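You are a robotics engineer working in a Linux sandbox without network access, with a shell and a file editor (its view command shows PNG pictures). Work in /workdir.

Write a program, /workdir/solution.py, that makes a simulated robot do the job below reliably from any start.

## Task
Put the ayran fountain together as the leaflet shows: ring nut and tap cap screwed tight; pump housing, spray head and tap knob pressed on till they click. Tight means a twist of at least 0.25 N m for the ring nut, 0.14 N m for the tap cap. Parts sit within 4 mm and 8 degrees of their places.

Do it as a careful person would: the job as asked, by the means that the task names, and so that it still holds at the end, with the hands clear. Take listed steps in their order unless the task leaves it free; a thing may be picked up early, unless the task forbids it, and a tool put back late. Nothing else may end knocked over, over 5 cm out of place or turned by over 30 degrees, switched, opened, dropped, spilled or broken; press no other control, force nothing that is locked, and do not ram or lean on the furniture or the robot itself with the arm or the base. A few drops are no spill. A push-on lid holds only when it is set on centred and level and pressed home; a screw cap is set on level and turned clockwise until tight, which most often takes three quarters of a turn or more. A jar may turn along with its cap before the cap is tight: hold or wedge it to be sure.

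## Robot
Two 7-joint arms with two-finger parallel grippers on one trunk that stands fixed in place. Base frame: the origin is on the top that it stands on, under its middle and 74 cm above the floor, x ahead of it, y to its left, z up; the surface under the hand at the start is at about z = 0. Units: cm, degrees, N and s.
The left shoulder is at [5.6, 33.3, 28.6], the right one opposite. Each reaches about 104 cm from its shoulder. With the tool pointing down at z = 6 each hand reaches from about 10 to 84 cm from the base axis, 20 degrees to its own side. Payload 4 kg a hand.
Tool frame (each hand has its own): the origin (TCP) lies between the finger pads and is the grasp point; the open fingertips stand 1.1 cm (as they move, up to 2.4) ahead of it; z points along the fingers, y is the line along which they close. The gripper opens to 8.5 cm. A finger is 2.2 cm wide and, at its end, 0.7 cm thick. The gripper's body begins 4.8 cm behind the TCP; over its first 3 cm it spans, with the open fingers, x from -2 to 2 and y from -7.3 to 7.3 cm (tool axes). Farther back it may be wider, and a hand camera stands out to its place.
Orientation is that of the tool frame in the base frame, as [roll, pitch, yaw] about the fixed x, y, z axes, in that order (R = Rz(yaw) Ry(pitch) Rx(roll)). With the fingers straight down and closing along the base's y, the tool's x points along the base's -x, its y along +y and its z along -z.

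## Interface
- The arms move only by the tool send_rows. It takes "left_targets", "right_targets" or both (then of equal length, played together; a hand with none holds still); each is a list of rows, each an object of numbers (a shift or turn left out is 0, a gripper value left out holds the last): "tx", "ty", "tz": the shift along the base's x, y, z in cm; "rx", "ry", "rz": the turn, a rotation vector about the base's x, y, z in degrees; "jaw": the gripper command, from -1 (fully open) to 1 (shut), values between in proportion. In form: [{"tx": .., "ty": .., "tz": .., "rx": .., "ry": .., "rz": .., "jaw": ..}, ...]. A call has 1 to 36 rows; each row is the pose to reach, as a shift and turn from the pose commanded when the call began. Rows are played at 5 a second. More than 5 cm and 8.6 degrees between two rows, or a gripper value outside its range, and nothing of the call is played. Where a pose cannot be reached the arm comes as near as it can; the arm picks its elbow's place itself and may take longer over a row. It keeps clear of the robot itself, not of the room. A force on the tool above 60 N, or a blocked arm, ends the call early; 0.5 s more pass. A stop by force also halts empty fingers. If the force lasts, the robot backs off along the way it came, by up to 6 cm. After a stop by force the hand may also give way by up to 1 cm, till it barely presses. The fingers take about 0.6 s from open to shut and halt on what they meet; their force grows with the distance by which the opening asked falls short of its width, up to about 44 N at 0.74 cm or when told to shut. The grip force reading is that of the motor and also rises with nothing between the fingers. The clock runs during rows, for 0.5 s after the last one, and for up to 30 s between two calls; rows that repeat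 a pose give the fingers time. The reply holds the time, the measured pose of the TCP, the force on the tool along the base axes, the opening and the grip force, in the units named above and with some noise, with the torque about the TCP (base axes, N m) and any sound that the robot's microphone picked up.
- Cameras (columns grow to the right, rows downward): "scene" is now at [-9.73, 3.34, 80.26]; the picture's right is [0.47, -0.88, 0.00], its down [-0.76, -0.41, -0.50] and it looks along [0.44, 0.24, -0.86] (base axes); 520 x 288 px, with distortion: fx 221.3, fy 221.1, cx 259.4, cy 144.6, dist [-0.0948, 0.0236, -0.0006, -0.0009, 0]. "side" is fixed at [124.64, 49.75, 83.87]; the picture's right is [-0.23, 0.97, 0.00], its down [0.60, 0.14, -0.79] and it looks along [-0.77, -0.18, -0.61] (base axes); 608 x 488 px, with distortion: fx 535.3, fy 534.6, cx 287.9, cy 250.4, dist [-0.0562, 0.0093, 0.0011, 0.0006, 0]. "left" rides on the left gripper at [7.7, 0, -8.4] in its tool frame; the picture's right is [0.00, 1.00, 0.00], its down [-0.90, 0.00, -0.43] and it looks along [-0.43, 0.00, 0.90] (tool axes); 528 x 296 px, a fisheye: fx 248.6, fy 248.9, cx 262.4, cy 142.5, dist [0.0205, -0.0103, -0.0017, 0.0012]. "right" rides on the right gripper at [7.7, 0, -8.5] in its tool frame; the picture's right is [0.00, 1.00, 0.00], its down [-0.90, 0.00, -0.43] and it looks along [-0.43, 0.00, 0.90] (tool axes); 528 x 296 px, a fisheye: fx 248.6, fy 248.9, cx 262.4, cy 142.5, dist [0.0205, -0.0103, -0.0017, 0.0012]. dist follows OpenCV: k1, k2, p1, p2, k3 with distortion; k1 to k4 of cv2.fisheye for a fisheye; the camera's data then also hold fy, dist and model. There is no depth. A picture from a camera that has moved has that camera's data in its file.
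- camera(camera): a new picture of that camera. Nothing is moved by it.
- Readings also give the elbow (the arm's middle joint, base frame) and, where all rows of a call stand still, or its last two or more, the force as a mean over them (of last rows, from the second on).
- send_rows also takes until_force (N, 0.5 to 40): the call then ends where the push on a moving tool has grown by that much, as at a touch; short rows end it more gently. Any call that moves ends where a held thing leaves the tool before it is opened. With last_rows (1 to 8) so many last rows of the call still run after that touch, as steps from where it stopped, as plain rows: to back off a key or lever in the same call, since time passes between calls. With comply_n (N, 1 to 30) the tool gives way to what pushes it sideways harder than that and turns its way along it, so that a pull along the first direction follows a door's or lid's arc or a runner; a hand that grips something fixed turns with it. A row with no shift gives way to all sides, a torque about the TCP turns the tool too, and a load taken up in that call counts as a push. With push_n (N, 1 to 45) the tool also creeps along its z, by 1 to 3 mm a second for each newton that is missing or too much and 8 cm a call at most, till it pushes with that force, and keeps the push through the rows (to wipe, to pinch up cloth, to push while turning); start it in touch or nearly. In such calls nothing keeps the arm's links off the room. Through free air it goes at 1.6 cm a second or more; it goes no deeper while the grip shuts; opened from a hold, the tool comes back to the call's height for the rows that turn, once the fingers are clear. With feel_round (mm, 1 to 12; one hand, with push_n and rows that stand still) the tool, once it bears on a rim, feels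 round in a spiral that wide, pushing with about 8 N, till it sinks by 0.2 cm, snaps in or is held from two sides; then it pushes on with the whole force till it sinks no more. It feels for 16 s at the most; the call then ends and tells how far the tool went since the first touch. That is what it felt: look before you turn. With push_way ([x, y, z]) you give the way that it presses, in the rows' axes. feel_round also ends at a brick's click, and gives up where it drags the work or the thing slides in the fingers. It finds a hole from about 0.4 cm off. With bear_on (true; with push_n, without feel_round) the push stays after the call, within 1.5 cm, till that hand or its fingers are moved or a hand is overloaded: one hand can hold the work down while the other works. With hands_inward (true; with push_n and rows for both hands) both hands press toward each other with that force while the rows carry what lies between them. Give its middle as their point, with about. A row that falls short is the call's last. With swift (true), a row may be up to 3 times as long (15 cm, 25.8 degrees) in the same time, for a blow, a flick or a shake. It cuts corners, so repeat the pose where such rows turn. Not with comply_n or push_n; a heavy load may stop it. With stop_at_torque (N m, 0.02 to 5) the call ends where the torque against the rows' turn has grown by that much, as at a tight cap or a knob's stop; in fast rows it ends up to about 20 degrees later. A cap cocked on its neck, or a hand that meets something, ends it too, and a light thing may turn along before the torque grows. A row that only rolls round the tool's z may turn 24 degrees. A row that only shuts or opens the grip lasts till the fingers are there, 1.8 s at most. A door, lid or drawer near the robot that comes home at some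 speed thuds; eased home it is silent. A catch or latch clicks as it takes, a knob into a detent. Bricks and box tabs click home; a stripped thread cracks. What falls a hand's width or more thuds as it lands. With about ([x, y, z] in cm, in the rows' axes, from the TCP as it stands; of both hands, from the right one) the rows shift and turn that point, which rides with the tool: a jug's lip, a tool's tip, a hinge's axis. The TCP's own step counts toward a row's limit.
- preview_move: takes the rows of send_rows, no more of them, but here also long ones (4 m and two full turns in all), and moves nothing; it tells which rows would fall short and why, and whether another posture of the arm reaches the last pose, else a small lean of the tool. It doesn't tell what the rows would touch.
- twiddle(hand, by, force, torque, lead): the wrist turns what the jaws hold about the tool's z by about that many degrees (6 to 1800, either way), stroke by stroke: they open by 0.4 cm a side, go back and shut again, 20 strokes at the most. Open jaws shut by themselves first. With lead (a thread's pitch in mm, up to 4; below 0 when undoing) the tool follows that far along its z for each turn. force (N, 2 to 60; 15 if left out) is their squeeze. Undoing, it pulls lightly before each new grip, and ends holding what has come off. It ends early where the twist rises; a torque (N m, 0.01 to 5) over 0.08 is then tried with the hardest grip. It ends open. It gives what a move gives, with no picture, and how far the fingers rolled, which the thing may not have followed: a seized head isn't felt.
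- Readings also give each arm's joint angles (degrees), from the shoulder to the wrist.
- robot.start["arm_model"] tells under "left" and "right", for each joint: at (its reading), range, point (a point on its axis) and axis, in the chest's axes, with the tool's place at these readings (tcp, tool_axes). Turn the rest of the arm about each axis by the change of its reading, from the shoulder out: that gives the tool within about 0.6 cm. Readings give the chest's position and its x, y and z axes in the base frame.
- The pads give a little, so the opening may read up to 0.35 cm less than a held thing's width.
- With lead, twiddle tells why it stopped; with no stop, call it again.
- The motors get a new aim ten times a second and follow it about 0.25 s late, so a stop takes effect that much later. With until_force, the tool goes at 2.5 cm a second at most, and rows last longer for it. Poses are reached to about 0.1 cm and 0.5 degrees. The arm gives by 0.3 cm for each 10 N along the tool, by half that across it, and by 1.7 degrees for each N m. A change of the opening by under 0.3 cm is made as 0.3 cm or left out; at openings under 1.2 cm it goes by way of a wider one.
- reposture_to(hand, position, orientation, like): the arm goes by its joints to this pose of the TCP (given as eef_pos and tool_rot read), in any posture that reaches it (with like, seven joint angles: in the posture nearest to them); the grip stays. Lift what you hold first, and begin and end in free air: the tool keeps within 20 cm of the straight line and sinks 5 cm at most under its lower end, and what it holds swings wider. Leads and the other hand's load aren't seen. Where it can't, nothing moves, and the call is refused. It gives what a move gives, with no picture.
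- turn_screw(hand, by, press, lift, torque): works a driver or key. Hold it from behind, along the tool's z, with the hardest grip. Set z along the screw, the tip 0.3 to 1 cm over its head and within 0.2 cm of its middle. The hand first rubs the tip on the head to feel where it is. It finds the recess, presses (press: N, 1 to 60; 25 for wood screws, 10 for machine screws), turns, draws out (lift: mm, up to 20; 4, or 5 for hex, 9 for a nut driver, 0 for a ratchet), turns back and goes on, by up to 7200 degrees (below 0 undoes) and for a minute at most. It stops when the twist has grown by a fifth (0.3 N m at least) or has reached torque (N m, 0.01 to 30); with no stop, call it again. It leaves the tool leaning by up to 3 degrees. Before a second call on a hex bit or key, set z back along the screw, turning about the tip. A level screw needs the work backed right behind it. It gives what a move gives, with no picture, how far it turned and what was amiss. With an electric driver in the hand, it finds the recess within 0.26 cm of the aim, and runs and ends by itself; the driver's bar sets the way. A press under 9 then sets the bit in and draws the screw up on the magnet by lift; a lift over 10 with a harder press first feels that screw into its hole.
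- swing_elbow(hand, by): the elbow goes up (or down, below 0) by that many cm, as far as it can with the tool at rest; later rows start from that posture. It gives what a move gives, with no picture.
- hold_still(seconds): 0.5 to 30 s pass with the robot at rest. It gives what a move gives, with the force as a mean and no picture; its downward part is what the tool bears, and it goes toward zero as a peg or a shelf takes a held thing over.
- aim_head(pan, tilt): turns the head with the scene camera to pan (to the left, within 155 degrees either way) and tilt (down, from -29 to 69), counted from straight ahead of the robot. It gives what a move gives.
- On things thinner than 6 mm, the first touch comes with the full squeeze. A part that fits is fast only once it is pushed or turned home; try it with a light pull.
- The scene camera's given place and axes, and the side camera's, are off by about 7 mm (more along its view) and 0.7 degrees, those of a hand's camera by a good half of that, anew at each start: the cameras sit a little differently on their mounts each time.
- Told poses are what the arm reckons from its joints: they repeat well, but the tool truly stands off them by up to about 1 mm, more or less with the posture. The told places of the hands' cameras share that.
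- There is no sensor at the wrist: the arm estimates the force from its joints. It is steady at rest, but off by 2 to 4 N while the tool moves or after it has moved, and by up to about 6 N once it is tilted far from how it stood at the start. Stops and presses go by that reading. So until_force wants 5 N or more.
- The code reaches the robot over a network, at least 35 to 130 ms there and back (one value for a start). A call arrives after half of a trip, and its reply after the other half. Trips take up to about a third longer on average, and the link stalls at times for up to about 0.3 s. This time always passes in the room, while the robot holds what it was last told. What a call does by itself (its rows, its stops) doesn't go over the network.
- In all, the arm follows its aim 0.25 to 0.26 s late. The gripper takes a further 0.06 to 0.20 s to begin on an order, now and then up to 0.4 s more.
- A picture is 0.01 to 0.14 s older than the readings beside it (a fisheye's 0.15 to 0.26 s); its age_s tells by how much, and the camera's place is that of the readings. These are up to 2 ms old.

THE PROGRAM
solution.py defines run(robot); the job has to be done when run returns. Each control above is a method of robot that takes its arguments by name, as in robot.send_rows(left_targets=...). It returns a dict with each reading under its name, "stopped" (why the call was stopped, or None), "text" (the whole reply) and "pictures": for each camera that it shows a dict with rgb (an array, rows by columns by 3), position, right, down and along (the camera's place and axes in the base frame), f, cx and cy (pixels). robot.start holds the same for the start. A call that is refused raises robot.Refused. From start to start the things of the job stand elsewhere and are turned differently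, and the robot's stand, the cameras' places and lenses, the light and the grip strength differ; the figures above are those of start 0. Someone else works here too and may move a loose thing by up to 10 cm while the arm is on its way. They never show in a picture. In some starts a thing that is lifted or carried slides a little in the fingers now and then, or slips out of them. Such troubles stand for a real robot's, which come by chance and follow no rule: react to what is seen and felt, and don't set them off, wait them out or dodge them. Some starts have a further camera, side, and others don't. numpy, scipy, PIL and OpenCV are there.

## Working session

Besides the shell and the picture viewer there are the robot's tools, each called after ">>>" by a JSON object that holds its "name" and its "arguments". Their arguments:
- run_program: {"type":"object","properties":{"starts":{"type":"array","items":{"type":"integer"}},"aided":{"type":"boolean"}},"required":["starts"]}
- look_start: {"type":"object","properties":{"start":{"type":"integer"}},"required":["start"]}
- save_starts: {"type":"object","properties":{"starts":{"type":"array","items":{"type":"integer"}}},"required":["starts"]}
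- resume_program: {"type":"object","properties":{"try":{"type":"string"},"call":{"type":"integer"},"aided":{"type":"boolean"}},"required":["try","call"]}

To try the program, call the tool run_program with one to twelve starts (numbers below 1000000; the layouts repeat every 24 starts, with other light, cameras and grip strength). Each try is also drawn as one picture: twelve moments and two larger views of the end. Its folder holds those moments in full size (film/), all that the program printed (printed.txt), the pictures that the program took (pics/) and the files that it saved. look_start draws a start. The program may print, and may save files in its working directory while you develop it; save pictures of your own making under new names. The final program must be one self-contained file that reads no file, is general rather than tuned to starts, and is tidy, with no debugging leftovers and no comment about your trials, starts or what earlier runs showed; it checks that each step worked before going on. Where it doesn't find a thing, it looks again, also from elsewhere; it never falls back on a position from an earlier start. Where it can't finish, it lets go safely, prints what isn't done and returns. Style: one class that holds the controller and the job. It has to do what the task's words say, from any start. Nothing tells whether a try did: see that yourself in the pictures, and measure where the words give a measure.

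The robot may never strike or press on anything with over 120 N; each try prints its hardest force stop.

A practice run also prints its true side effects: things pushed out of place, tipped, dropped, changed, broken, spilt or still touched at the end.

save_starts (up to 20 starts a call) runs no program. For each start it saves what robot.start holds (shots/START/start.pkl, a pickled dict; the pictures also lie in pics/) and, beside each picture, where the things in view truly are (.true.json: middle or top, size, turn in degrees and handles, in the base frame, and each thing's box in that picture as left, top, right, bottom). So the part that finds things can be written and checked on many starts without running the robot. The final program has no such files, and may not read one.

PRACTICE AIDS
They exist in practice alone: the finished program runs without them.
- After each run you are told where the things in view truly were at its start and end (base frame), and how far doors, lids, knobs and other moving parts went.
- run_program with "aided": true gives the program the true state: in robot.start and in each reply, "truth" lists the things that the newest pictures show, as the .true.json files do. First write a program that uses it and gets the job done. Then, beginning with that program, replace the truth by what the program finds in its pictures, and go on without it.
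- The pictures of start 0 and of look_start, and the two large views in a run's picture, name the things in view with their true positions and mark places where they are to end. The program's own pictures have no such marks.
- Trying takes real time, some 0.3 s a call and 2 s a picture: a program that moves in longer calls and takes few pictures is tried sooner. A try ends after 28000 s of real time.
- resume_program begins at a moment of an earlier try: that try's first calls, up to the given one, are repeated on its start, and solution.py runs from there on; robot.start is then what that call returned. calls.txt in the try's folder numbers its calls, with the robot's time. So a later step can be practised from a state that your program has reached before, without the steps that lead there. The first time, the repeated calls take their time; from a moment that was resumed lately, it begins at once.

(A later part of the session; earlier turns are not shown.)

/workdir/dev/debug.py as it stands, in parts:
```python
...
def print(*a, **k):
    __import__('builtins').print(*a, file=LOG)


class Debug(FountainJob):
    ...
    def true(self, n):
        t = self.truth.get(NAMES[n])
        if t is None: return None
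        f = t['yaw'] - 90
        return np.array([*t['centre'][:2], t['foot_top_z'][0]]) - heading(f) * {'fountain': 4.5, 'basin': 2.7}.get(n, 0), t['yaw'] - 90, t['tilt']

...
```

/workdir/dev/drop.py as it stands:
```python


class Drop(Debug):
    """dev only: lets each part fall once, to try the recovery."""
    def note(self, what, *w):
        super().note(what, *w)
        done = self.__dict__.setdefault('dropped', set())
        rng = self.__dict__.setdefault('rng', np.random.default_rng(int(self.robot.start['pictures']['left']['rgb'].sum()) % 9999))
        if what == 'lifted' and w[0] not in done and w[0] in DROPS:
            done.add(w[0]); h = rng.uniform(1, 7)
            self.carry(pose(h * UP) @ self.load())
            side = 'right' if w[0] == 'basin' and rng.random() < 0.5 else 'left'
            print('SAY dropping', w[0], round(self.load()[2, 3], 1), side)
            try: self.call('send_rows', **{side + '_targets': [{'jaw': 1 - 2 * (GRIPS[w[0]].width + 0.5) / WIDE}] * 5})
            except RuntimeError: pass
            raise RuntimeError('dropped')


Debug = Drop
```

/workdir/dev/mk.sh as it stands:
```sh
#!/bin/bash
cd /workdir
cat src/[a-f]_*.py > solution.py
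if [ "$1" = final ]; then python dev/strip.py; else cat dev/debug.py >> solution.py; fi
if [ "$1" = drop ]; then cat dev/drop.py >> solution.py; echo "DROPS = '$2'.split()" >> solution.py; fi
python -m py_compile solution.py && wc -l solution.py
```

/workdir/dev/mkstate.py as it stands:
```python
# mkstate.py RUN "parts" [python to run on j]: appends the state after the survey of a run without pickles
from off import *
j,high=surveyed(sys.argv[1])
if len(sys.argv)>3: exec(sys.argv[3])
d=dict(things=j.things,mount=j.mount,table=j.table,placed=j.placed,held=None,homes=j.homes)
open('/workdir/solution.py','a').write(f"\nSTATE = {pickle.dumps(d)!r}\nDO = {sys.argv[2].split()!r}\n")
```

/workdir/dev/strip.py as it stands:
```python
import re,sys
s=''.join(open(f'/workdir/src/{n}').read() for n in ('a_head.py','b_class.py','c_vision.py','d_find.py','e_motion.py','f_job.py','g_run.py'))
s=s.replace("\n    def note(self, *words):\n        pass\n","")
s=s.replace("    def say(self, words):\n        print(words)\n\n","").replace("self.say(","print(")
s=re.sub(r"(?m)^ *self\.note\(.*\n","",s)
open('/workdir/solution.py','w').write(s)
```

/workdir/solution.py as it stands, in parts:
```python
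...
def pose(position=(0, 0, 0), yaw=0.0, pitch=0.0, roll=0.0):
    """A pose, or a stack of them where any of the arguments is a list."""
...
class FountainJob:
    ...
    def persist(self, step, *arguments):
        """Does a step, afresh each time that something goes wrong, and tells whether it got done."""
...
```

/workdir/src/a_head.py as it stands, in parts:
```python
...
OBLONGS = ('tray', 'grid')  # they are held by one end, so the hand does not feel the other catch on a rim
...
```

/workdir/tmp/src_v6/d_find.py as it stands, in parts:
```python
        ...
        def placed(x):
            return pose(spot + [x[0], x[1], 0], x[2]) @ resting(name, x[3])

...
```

```bash
cd /workdir; dev/mk.sh; cd dev; python mkstate.py 066_start375 "tray grid" "j.things['tray']=j.seat('tray')@pose(1.2*UP)"; cat > cycle.py <<'E'

_fit = Debug.fit_part
def _cycle(self, name):
    _fit(self, name)
    if name not in OBLONGS or getattr(self, 'cycling', 0): return
    self.cycling = 1
    plain = self.seat
    for bias in BIASES[name]:
        print('#### bias', name, bias)
        self.placed.remove(name)
        left = [bias]
        put = self.put
        def biased(n, turn):
            b = left.pop() if left else (0, 0)
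            self.seat = lambda m: plain(m) @ pose((*b, 0))
            try: put(n, turn)
            finally: self.seat = plain
        self.put = biased
        self.persist(self.fit_part, name)
        self.put = put
        print('#### result', name, self.true(name))
    self.cycling = 0
Debug.fit_part = _cycle
BIASES = {'tray': [(0, -0.15), (0, 0.3), (0.25, 0), (-0.25, 0)], 'grid': [(0, -0.3), (0, 0.3)]}
E
cat cycle.py >> ../solution.py
```

```text
1624 solution.py
```

>>> {"name": "resume_program", "arguments": {"try": "066_start375", "call": 61, "aided": true}}

```text
start 375: the program ran to its end; ended at 474 s after 267 calls; force stops 0; side effects: none; picture: runs/067_start375/film.png
truly, at the start (base frame, cm): ayran fountain middle [31.0, 23.2, 9.4], turned 91.0 degrees; drip tray middle [49.6, 43.3, 1.1], turned 101.0 degrees; drip grid middle [50.5, 60.8, 1.0], turned 76.0 degrees; basin gasket middle [37.4, 39.9, 0.4], turned 99.0 degrees; copper basin middle [25.0, -3.3, 3.0], turned 100.0 degrees; impeller middle [38.3, 61.2, 0.9], turned 81.0 degrees; riser tube middle [25.7, 44.8, 5.8], turned 122.0 degrees; froth dish middle [26.7, 61.7, 1.7], turned 79.0 degrees; tap piston middle [22.8, 49.5, 4.6], turned 122.0 degrees; ring nut middle [39.9, 54.0, 0.8], turned 83.0 degrees; pump housing middle [40.1, 70.5, 2.6], turned 81.0 degrees; spray head middle [28.6, 76.3, 1.4], turned 60.0 degrees; tap cap middle [47.7, 69.9, 0.8], turned 84.0 degrees; tap knob middle [40.3, 79.4, 1.2], turned 97.0 degrees; leaflet middle [0.8, 63.6, 13.3], turned 96.0 degrees; drying block middle [24.3, 47.2, 1.4], turned 122.0 degrees
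truly, at the end (base frame, cm): ayran fountain middle [31.0, 23.1, 9.4], turned 91.0 degrees; drip tray middle [41.4, 23.4, 2.3], turned 91.0 degrees; drip grid middle [41.3, 23.5, 3.6], turned 91.0 degrees; basin gasket middle [37.4, 39.9, 0.4], turned 99.0 degrees; copper basin middle [25.0, -3.3, 3.0], turned 100.0 degrees; impeller middle [38.3, 61.2, 0.9], turned 81.0 degrees; riser tube middle [25.7, 44.8, 5.8], turned 122.0 degrees; froth dish middle [26.7, 61.7, 1.7], turned 79.0 degrees; tap piston middle [22.8, 49.5, 4.6], turned 122.0 degrees; ring nut middle [39.9, 54.0, 0.8], turned 83.0 degrees; pump housing middle [40.1, 70.5, 2.6], turned 81.0 degrees; spray head middle [28.6, 76.3, 1.4], turned 60.0 degrees; tap cap middle [47.7, 69.9, 0.8], turned 84.0 degrees; tap knob middle [40.3, 79.4, 1.2], turned 97.0 degrees; drying block middle [24.3, 47.2, 1.4], turned 122.0 degrees
```

```bash
cd /workdir; grep -v -E 'travel|sighted|lifted|gripped' runs/067_start375/log.txt | cut -c1-210 | head -120
```

```text
[0] ==== tray t=114.6
[13] on seat tray [ 0.11 -0.3   0.49] 6 0.88
[13] plan tray [ 74.8  23.5   1.3   1.8 107.2  67.9   2.6   2.  113.8  76.2] [  0. -25.   0.]
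[30] hover tray p9 w 0.29 stance [  45.5   19.    19.2 -178.4  -24.9   -0.6] belief [-0.83 -4.33 -4.28] true [-0.84 -4.39 -4.32] tilt 0 to seat [-0.02  0.04  0.  ] to axis [17.8   0.28] F [0.5, -0.3, -0.6]
[34] hover tray p11 w 0.29 stance [  42.5   18.9    7.7 -178.5  -25.2   -0.2] belief [-0.83 -4.33 -4.28] true [-0.82 -4.39 -4.31] tilt 1 to seat [-0.02  0.01  0.  ] to axis [14.8   0.18] F [-0.1, -1.2, -0.7]
[38] set tray 1.18 true (array([41.3, 23.3,  1.2]), 1.0, 0)
#### bias tray (0, -0.15)
[42] ==== tray t=172.5
[42] plan tray [ 38.1  44.2   1.8   1.8  93.7  45.1   2.1   2.2 100.5  57.4] [  0. -25.   0.]
[56] hover tray p17 w 0.29 stance [  45.3   27.7   19.1 -178.6  -25.    -0. ] belief [-0.74  4.44 -4.25] true [-0.84  4.37 -4.38] tilt 1 to seat [-0.02  0.09 -0.2 ] to axis [17.8   0.18] F [0.3, -0.2, -0.9]
[60] hover tray p19 w 0.29 stance [  42.3   27.6    7.7 -178.6  -24.7   -0.1] belief [-0.74  4.44 -4.25] true [-0.79  4.37 -4.44] tilt 1 to seat [-0.02  0.06 -0.2 ] to axis [14.8   0.08] F [-0.1, -0.5, -0.4]
[64] set tray 1.16 true (array([41.3, 23.3,  1.2]), 1.0, 0)
#### result tray (array([41.3, 23.3,  1.2]), 1.0, 0)
#### bias tray (0, 0.3)
[68] ==== tray t=202.6
[68] plan tray [ 34.1  38.2   1.8   1.8  94.3  45.6   2.1   2.2 101.1  57.8] [  0. -25.   0.]
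[81] hover tray p25 w 0.29 stance [  45.3   28.2   19.1 -178.8  -24.7    0.3] belief [-0.76  4.43 -4.22] true [-0.84  4.34 -4.23] tilt 0 to seat [ 0.09  0.14 -0.1 ] to axis [17.9   0.68] F [0.3, -0.9, 0.1]
[85] hover tray p27 w 0.29 stance [  42.3   28.     7.6 -178.7  -24.6    0.2] belief [-0.76  4.43 -4.22] true [-0.83  4.3  -4.28] tilt 0 to seat [ 0.09  0.11 -0.1 ] to axis [14.9   0.58] F [-0.9, 0.3, 0.0]
[89] feel tray 1.8760648630418002
[90] send_rows stopped: stopped in row 2 (left hand): it sank and bears again, or is held from two sides; the commanded pose is now the measured one | heard None
[91] set tray 1.03 true (array([41.4, 23.3,  1.2]), 1.0, 0)
#### result tray (array([41.4, 23.3,  1.2]), 1.0, 0)
#### bias tray (0.25, 0)
[95] ==== tray t=237.2
[95] plan tray [ 31.6  36.3   1.8   1.8  94.   45.3   2.1   2.2 100.8  57.6] [  0. -25.   0.]
[108] hover tray p33 w 0.29 stance [  45.5   27.8   19.2 -179.   -25.3   -0.2] belief [-0.86  4.44 -4.21] true [-0.95  4.31 -4.48] tilt 2 to seat [-0.07  0.14 -0.3 ] to axis [18.    0.48] F [0.0, -0.9, -0.4]
[112] hover tray p35 w 0.29 stance [  42.5   27.8    7.6 -178.5  -25.2   -0.3] belief [-0.86  4.44 -4.21] true [-0.95  4.38 -4.34] tilt 1 to seat [ 0.03  0.1  -0.2 ] to axis [15.1   0.38] F [-0.9, 0.0, -0.4]
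[116] feel tray 1.8934373003848197
[117] send_rows stopped: stopped in row 2 (left hand): it sank and bears again, or is held from two sides; the commanded pose is now the measured one | heard None
[118] set tray 1.06 true (array([41.4, 23.4,  1.2]), 1.0, 0)
#### result tray (array([41.4, 23.4,  1.2]), 1.0, 0)
#### bias tray (-0.25, 0)
[122] ==== tray t=274.2
[122] plan tray [ 32.8  33.4   1.8   1.8  94.4  45.9   2.1   2.1 101.2  58. ] [  0. -25.   0.]
[135] hover tray p41 w 0.29 stance [  45.1   27.7   19.1 -178.9  -25.     0. ] belief [-0.75  4.33 -4.19] true [-0.76  4.32 -4.27] tilt 0 to seat [ 0.03  0.05 -0.1 ] to axis [17.6   0.38] F [0.7, 0.1, -0.5]
[139] hover tray p43 w 0.29 stance [  42.1   27.7    7.6 -178.4  -25.     0. ] belief [-0.75  4.33 -4.19] true [-0.85  4.33 -4.26] tilt 0 to seat [ 0.13  0.01 -0.1 ] to axis [14.7   0.28] F [-0.1, 0.4, -0.3]
[143] set tray 1.18 true (array([41.2, 23.2,  1.2]), 1.0, 0)
#### result tray (array([41.2, 23.2,  1.2]), 1.0, 0)
[147] ==== grid t=302.9
[147] plan grid [28.7 40.9  3.   3.  47.5 25.7  3.8  4.1 51.2 31.8] [  0. -25.   0.]
[155] SAY grid: it is not between the fingers | widths 1.79 8.51 hand [  50.6   56.7    3.6 -195.1  -24.8    0.2] true (array([44.1, 61.9,  0. ]), -12.0, 0)
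[157] ==== grid t=317.6
[168]       lie [(0, 1.0, 0.66, 40), (90, 4.0, 0.67, 28), (90, 4.0, 0.49, 13), (180, 1.0, 0.49, 10)]
[168]    cand grid [44.4 62. ] 0.68 0.66
[182]       lie [(0, 1.0, 0.71, 84), (0, 1.0, 0.7, 75), (0, 1.0, 0.7, 75), (90, 4.0, 0.46, 22)]
[182] inspected grid p54 support 0.71 tilt 0 at [44.05 61.88  0.  ] true [44.1, 61.9, 1.0] 0
[182] plan grid [28.9 41.   3.4  3.2 47.8 25.9  4.   4.3 51.5 32.5] [  0. -25.   0.]
[200] hover grid p59 w 0.38 stance [  45.3   27.    18.6 -178.9  -25.1   -0.4] belief [-0.51  3.81 -3.64] true [-0.56  3.89 -3.65] tilt 1 to seat [ 0.01 -0.07  0.  ] to axis [17.8   0.08] F [-0.2, 0.4, -0.6]
[204] hover grid p61 w 0.38 stance [  42.3   27.     8.5 -178.7  -25.2   -0.5] belief [-0.51  3.81 -3.64] true [-0.7   3.91 -3.96] tilt 3 to seat [ 0.01 -0.02 -0.3 ] to axis [14.8   0.08] F [-0.9, -0.1, -0.8]
[208] set grid 2.79 true (array([41.4, 23.1,  2.6]), 2.0, 2)
#### bias grid (0, -0.3)
[212] ==== grid t=405.3
[212] plan grid [ 50.9  82.4   5.3   5.4  93.3  49.8   7.2   8.2 100.3  61.7] [  0. -25.   0.]
[226] hover grid p67 w 0.38 stance [  45.4   19.1   18.6 -179.2  -24.9    0.4] belief [-0.56 -3.82 -3.66] true [-0.56 -3.87 -3.66] tilt 0 to seat [0.01 0.03 0.  ] to axis [17.8  -0.12] F [0.0, 0.2, -0.2]
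[230] hover grid p69 w 0.38 stance [  42.4   19.     8.4 -179.   -25.1    0. ] belief [-0.56 -3.82 -3.66] true [-0.57 -3.85 -3.63] tilt 0 to seat [ 0.01 -0.02  0.  ] to axis [14.8  -0.22] F [-1.0, 0.7, -1.6]
[234] feel grid 3.2639509177714716
[235] send_rows stopped: stopped in row 2 (left hand): it sank and bears again, or is held from two sides; the commanded pose is now the measured one | heard None
[236] set grid 2.54 true (array([41.4, 23. ,  2.6]), 1.0, 0)
#### result grid (array([41.4, 23. ,  2.6]), 1.0, 0)
#### bias grid (0, 0.3)
[240] ==== grid t=440.5
[240] plan grid [ 52.   84.2   5.3   5.4  94.5  50.5   7.2   8.4 101.3  62.4] [  0. -25.   0.]
[253] hover grid p75 w 0.38 stance [  45.4   19.7   18.5 -178.7  -25.    -0.1] belief [-0.56 -3.75 -3.65] true [-0.57 -3.91 -3.65] tilt 0 to seat [0.02 0.13 0.  ] to axis [17.8   0.58] F [-0.4, -0.3, -1.4]
[257] hover grid p77 w 0.38 stance [  42.4   19.7    8.4 -178.7  -25.1   -0.1] belief [-0.56 -3.75 -3.65] true [-0.76 -3.8  -4.08] tilt 4 to seat [ 0.02  0.08 -0.5 ] to axis [14.8   0.48] F [0.7, 0.1, -1.3]
[261] set grid 2.77 true (array([41.4, 23.6,  2.6]), 1.0, 0)
#### result grid (array([41.3, 23.5,  2.6]), 1.0, 0)
The fountain is put together.
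END 474.2 267 ['tray', 'grid']
  final tray [14.9   0.12  1.2 ] tilt 0 0.0
  final grid [14.81  0.22  2.6 ] tilt 0 0.0
  final gasket [11.19 16.69  0.  ] tilt 0
  final basin [ -4.63 -26.71   0.  ] tilt 0 9.0
  final nut [13.94 30.74  0.  ] tilt 0
  final impeller [12.46 37.97  0.  ] tilt 0
  final housing [14.43 47.23  0.  ] tilt 0
  final riser [-0.42 21.79  0.5 ] tilt 0
  final dish [ 0.87 38.67  0.  ] tilt 0
  final head [ 3.03 53.23  0.  ] tilt 0
  final piston [-3.24 26.54  0.5 ] tilt 0
  final cap [22.01 46.5   0.  ] tilt 0
  final knob [14.78 56.13  0.  ] tilt 0
```

```bash
cd /workdir; dev/mk.sh; cd dev; python mkstate.py 066_start374 "tray" "j.things['tray']=pose((46,28,0))"
```

```text
1624 solution.py
```

>>> {"name": "resume_program", "arguments": {"try": "066_start374", "call": 60, "aided": true}}

```text
start 374: the program ran to its end; ended at 194 s after 50 calls; force stops 0; side effects: none; picture: runs/068_start374/film.png
truly, at the start (base frame, cm): ayran fountain middle [31.4, 26.8, 9.4], turned 91.0 degrees; drip tray middle [48.5, 44.2, 1.1], turned 82.0 degrees; drip grid middle [50.8, 57.9, 1.0], turned 78.0 degrees; basin gasket middle [36.9, 43.1, 0.4], turned 93.0 degrees; copper basin middle [27.5, 0.1, 3.0], turned 83.0 degrees; impeller middle [37.9, 63.5, 0.9], turned 116.0 degrees; riser tube middle [26.5, 44.5, 5.8], turned 91.0 degrees; froth dish middle [28.6, 59.9, 1.7], turned 99.0 degrees; tap piston middle [26.4, 50.1, 4.6], turned 91.0 degrees; ring nut middle [39.4, 52.8, 0.8], turned 114.0 degrees; pump housing middle [39.1, 74.4, 2.6], turned 116.0 degrees; spray head middle [26.7, 72.2, 1.4], turned 84.0 degrees; tap cap middle [50.0, 66.4, 0.8], turned 102.0 degrees; tap knob middle [38.5, 81.1,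 1.2], turned 71.0 degrees; drying block middle [26.5, 47.3, 1.4], turned 91.0 degrees
truly, at the end (base frame, cm): ayran fountain middle [31.4, 26.7, 9.4], turned 91.0 degrees; drip tray middle [41.7, 26.9, 2.3], turned 91.0 degrees; drip grid middle [50.8, 57.9, 1.0], turned 78.0 degrees; basin gasket middle [36.9, 43.1, 0.4], turned 93.0 degrees; copper basin middle [27.5, 0.1, 3.0], turned 83.0 degrees; impeller middle [37.9, 63.5, 0.9], turned 116.0 degrees; riser tube middle [26.5, 44.5, 5.8], turned 91.0 degrees; froth dish middle [28.6, 59.9, 1.7], turned 99.0 degrees; tap piston middle [26.4, 50.1, 4.6], turned 91.0 degrees; ring nut middle [39.4, 52.8, 0.8], turned 114.0 degrees; pump housing middle [39.1, 74.4, 2.6], turned 116.0 degrees; spray head middle [26.7, 72.2, 1.4], turned 84.0 degrees; tap cap middle [50.0, 66.4, 0.8], turned 102.0 degrees; tap knob middle [38.5, 81.1, 1.2], turned 71.0 degrees; drying block middle [26.5, 47.3, 1.4], turned 91.0 degrees
```

```bash
cd /workdir; grep -v -E 'travel|sighted' runs/068_start374/log.txt | cut -c1-210 | head -24; cp -r src tmp/src_v14; dev/mk.sh final; diff runs/066_start375/solution.py solution.py
```

```text
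[0] ==== tray t=111.2
[9]       lie [(180, 1.1, 0.88, 42), (90, 4.5, 0.89, 42), (0, 1.1, 0.52, 22), (90, 4.5, 0.56, 13)]
[9]    cand tray [47.6 27.2] 0.88 0.88
[21]       lie [(22, 2.2, 0.81, 229), (172, 1.7, 0.67, 81), (0, 1.1, 0.52, 67), (0, 1.1, 0.54, 65)]
[21] inspected tray p7 support 0.81 tilt 22 at [47.56 27.39  0.  ] true [47.5, 27.5, 2.2] 24
[21] plan tray [18.4 18.4 51.8 30.4 60.3 32.   2.1  1.7 61.6 37.6] [  0. -12.   0.]
[29] gripped tray p9 w 0.26 stance [  49.1   31.9    4.7 -179.3  -35.2    1.1] belief [-0.44  4.4  -4.16] true [-1.38  4.27 -4.9 ] tilt 24 F [-0.3, 0.4, -1.2]
[32] lifted tray p10 w 0.26 stance [  48.2   31.8    9.  -178.8  -19.1    0.1] belief [-0.44  4.4  -4.16] true [-0.57  4.3  -4.52] tilt 8 F [-0.3, 0.7, -1.6]
[36] hover tray p11 w 0.26 stance [  45.2   31.4   19.1 -179.2  -12.8    0.4] belief [-0.44  4.4  -4.16] true [-0.37  4.25 -4.29] tilt 2 to seat [-0.08  0.2  -0.1 ] to axis [17.8   0.38] F [0.8, -0.5, -1.6]
[40] hover tray p13 w 0.26 stance [  42.2   31.2    7.6 -178.7  -12.8    0.4] belief [-0.44  4.4  -4.16] true [-0.36  4.26 -4.28] tilt 2 to seat [-0.08  0.05 -0.1 ] to axis [14.8   0.18] F [0.7, 0.2, -1.2]
[44] set tray 1.22 true (array([41.7, 26.9,  1.2]), 1.0, 2)
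The fountain is put together.
END 194.4 50 ['tray']
  final tray [14.8   0.02  1.2 ] tilt 0 0.0
  final grid [24.44 30.86  0.  ] tilt 0 -13.0
  final gasket [10.29 16.3   0.  ] tilt 0
  final basin [ -2.54 -26.15   0.  ] tilt 0 -8.0
  final nut [12.95 25.96  0.  ] tilt 0
  final impeller [11.64 36.68  0.  ] tilt 0
  final housing [13.03 47.56  0.  ] tilt 0
  final riser [-0.09 17.88  0.5 ] tilt 0
  final dish [ 2.28 33.24  0.  ] tilt 0
  final head [ 0.59 45.58  0.  ] tilt 0
  final piston [-0.09 23.48  0.5 ] tilt 0
1489 solution.py
113a114
> OBLONGS = ('tray', 'grid')  # they are held by one end, so the hand does not feel the other catch on a rim
263,265c264,266
< def resting(name, tilt):
<     """The pose of a thing that lies at this tilt on the table, with its middle over the origin and its top towards x."""
<     frame = pose(pitch=tilt) @ pose(yaw=90)
---
> def resting(name, tilt, spin=90):
>     """The pose of a thing, spun about its own z, that lies at this tilt on the table with its middle over the origin and its top towards x."""
>     frame = pose(pitch=tilt) @ pose(yaw=spin)
647,648c648,650
<         for floor, tilt in product(floors, tilts):
<             frames = pose(floor, np.arange(0, *(TURNS.get(name, (1, 1)) if tilt % 180 == 0 else (360, 20)))) @ resting(name, tilt)
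---
>         ways = [(tilt, 90) for tilt in tilts] + [(tilt, 0) for tilt in (20, 40) if loose and name in OBLONGS]
>         for floor, (tilt, spin) in product(floors, ways):
>             frames = pose(floor, np.arange(0, *(TURNS.get(name, (1, 1)) if tilt % 180 == 0 else (360, 20)))) @ resting(name, tilt, spin)
1040c1042
<         if tilt_of(seen) < 7 and np.linalg.norm((middle_of(name, seen) - expected[:3, 3])[:2]) < 0.3:
---
>         if tilt_of(seen) < (4 if name in OBLONGS else 7) and np.linalg.norm((middle_of(name, seen) - expected[:3, 3])[:2]) < 0.3:
1162a1165,1170
>     def dip_in(self, mouth):
>         """Brings a part that is held by one end to the mouth of its seat, with the free end lower and already inside."""
>         end = np.sign(np.linalg.inv(self.held.grasp)[1, 3])
>         for shift in (0.3, 0):
>             self.carry(mouth @ pose((0, end * shift, -0.1), roll=3 * end), 0.3, touch=7)
> 
1176a1185,1186
>         if name in OBLONGS:
>             self.dip_in(seat @ pose(step.entry * UP))
1291c1301,1302
<             if tilt_of(self.things[name]) < 1:
---
>             tilt, ends_level = tilt_of(self.things[name]), abs(self.things[name][2, 1]) < 0.2
>             if tilt < (45 if name in OBLONGS and ends_level else 1):
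1412c1423,1426
<         if seen is None or apart(seen, expected) > 0.5:
---
>         cocked = name in OBLONGS and tilt_of(self.refine(name, expected, views, 0, leaning=True)[1]) > 4
>         if cocked or seen is None or apart(seen, expected) > 0.5:
>             if name in OBLONGS:
>                 self.placed.remove(name)
```

```bash
cd /workdir; wc -l solution.py; grep -c -E "note\(|pickle|truth|STATE" solution.py; tail -5 solution.py
```

```text
1489 solution.py
0
        print('Not done: ' + ', '.join(left) if left else 'The fountain is put together.')


def run(robot):
    FountainJob(robot).run()
```

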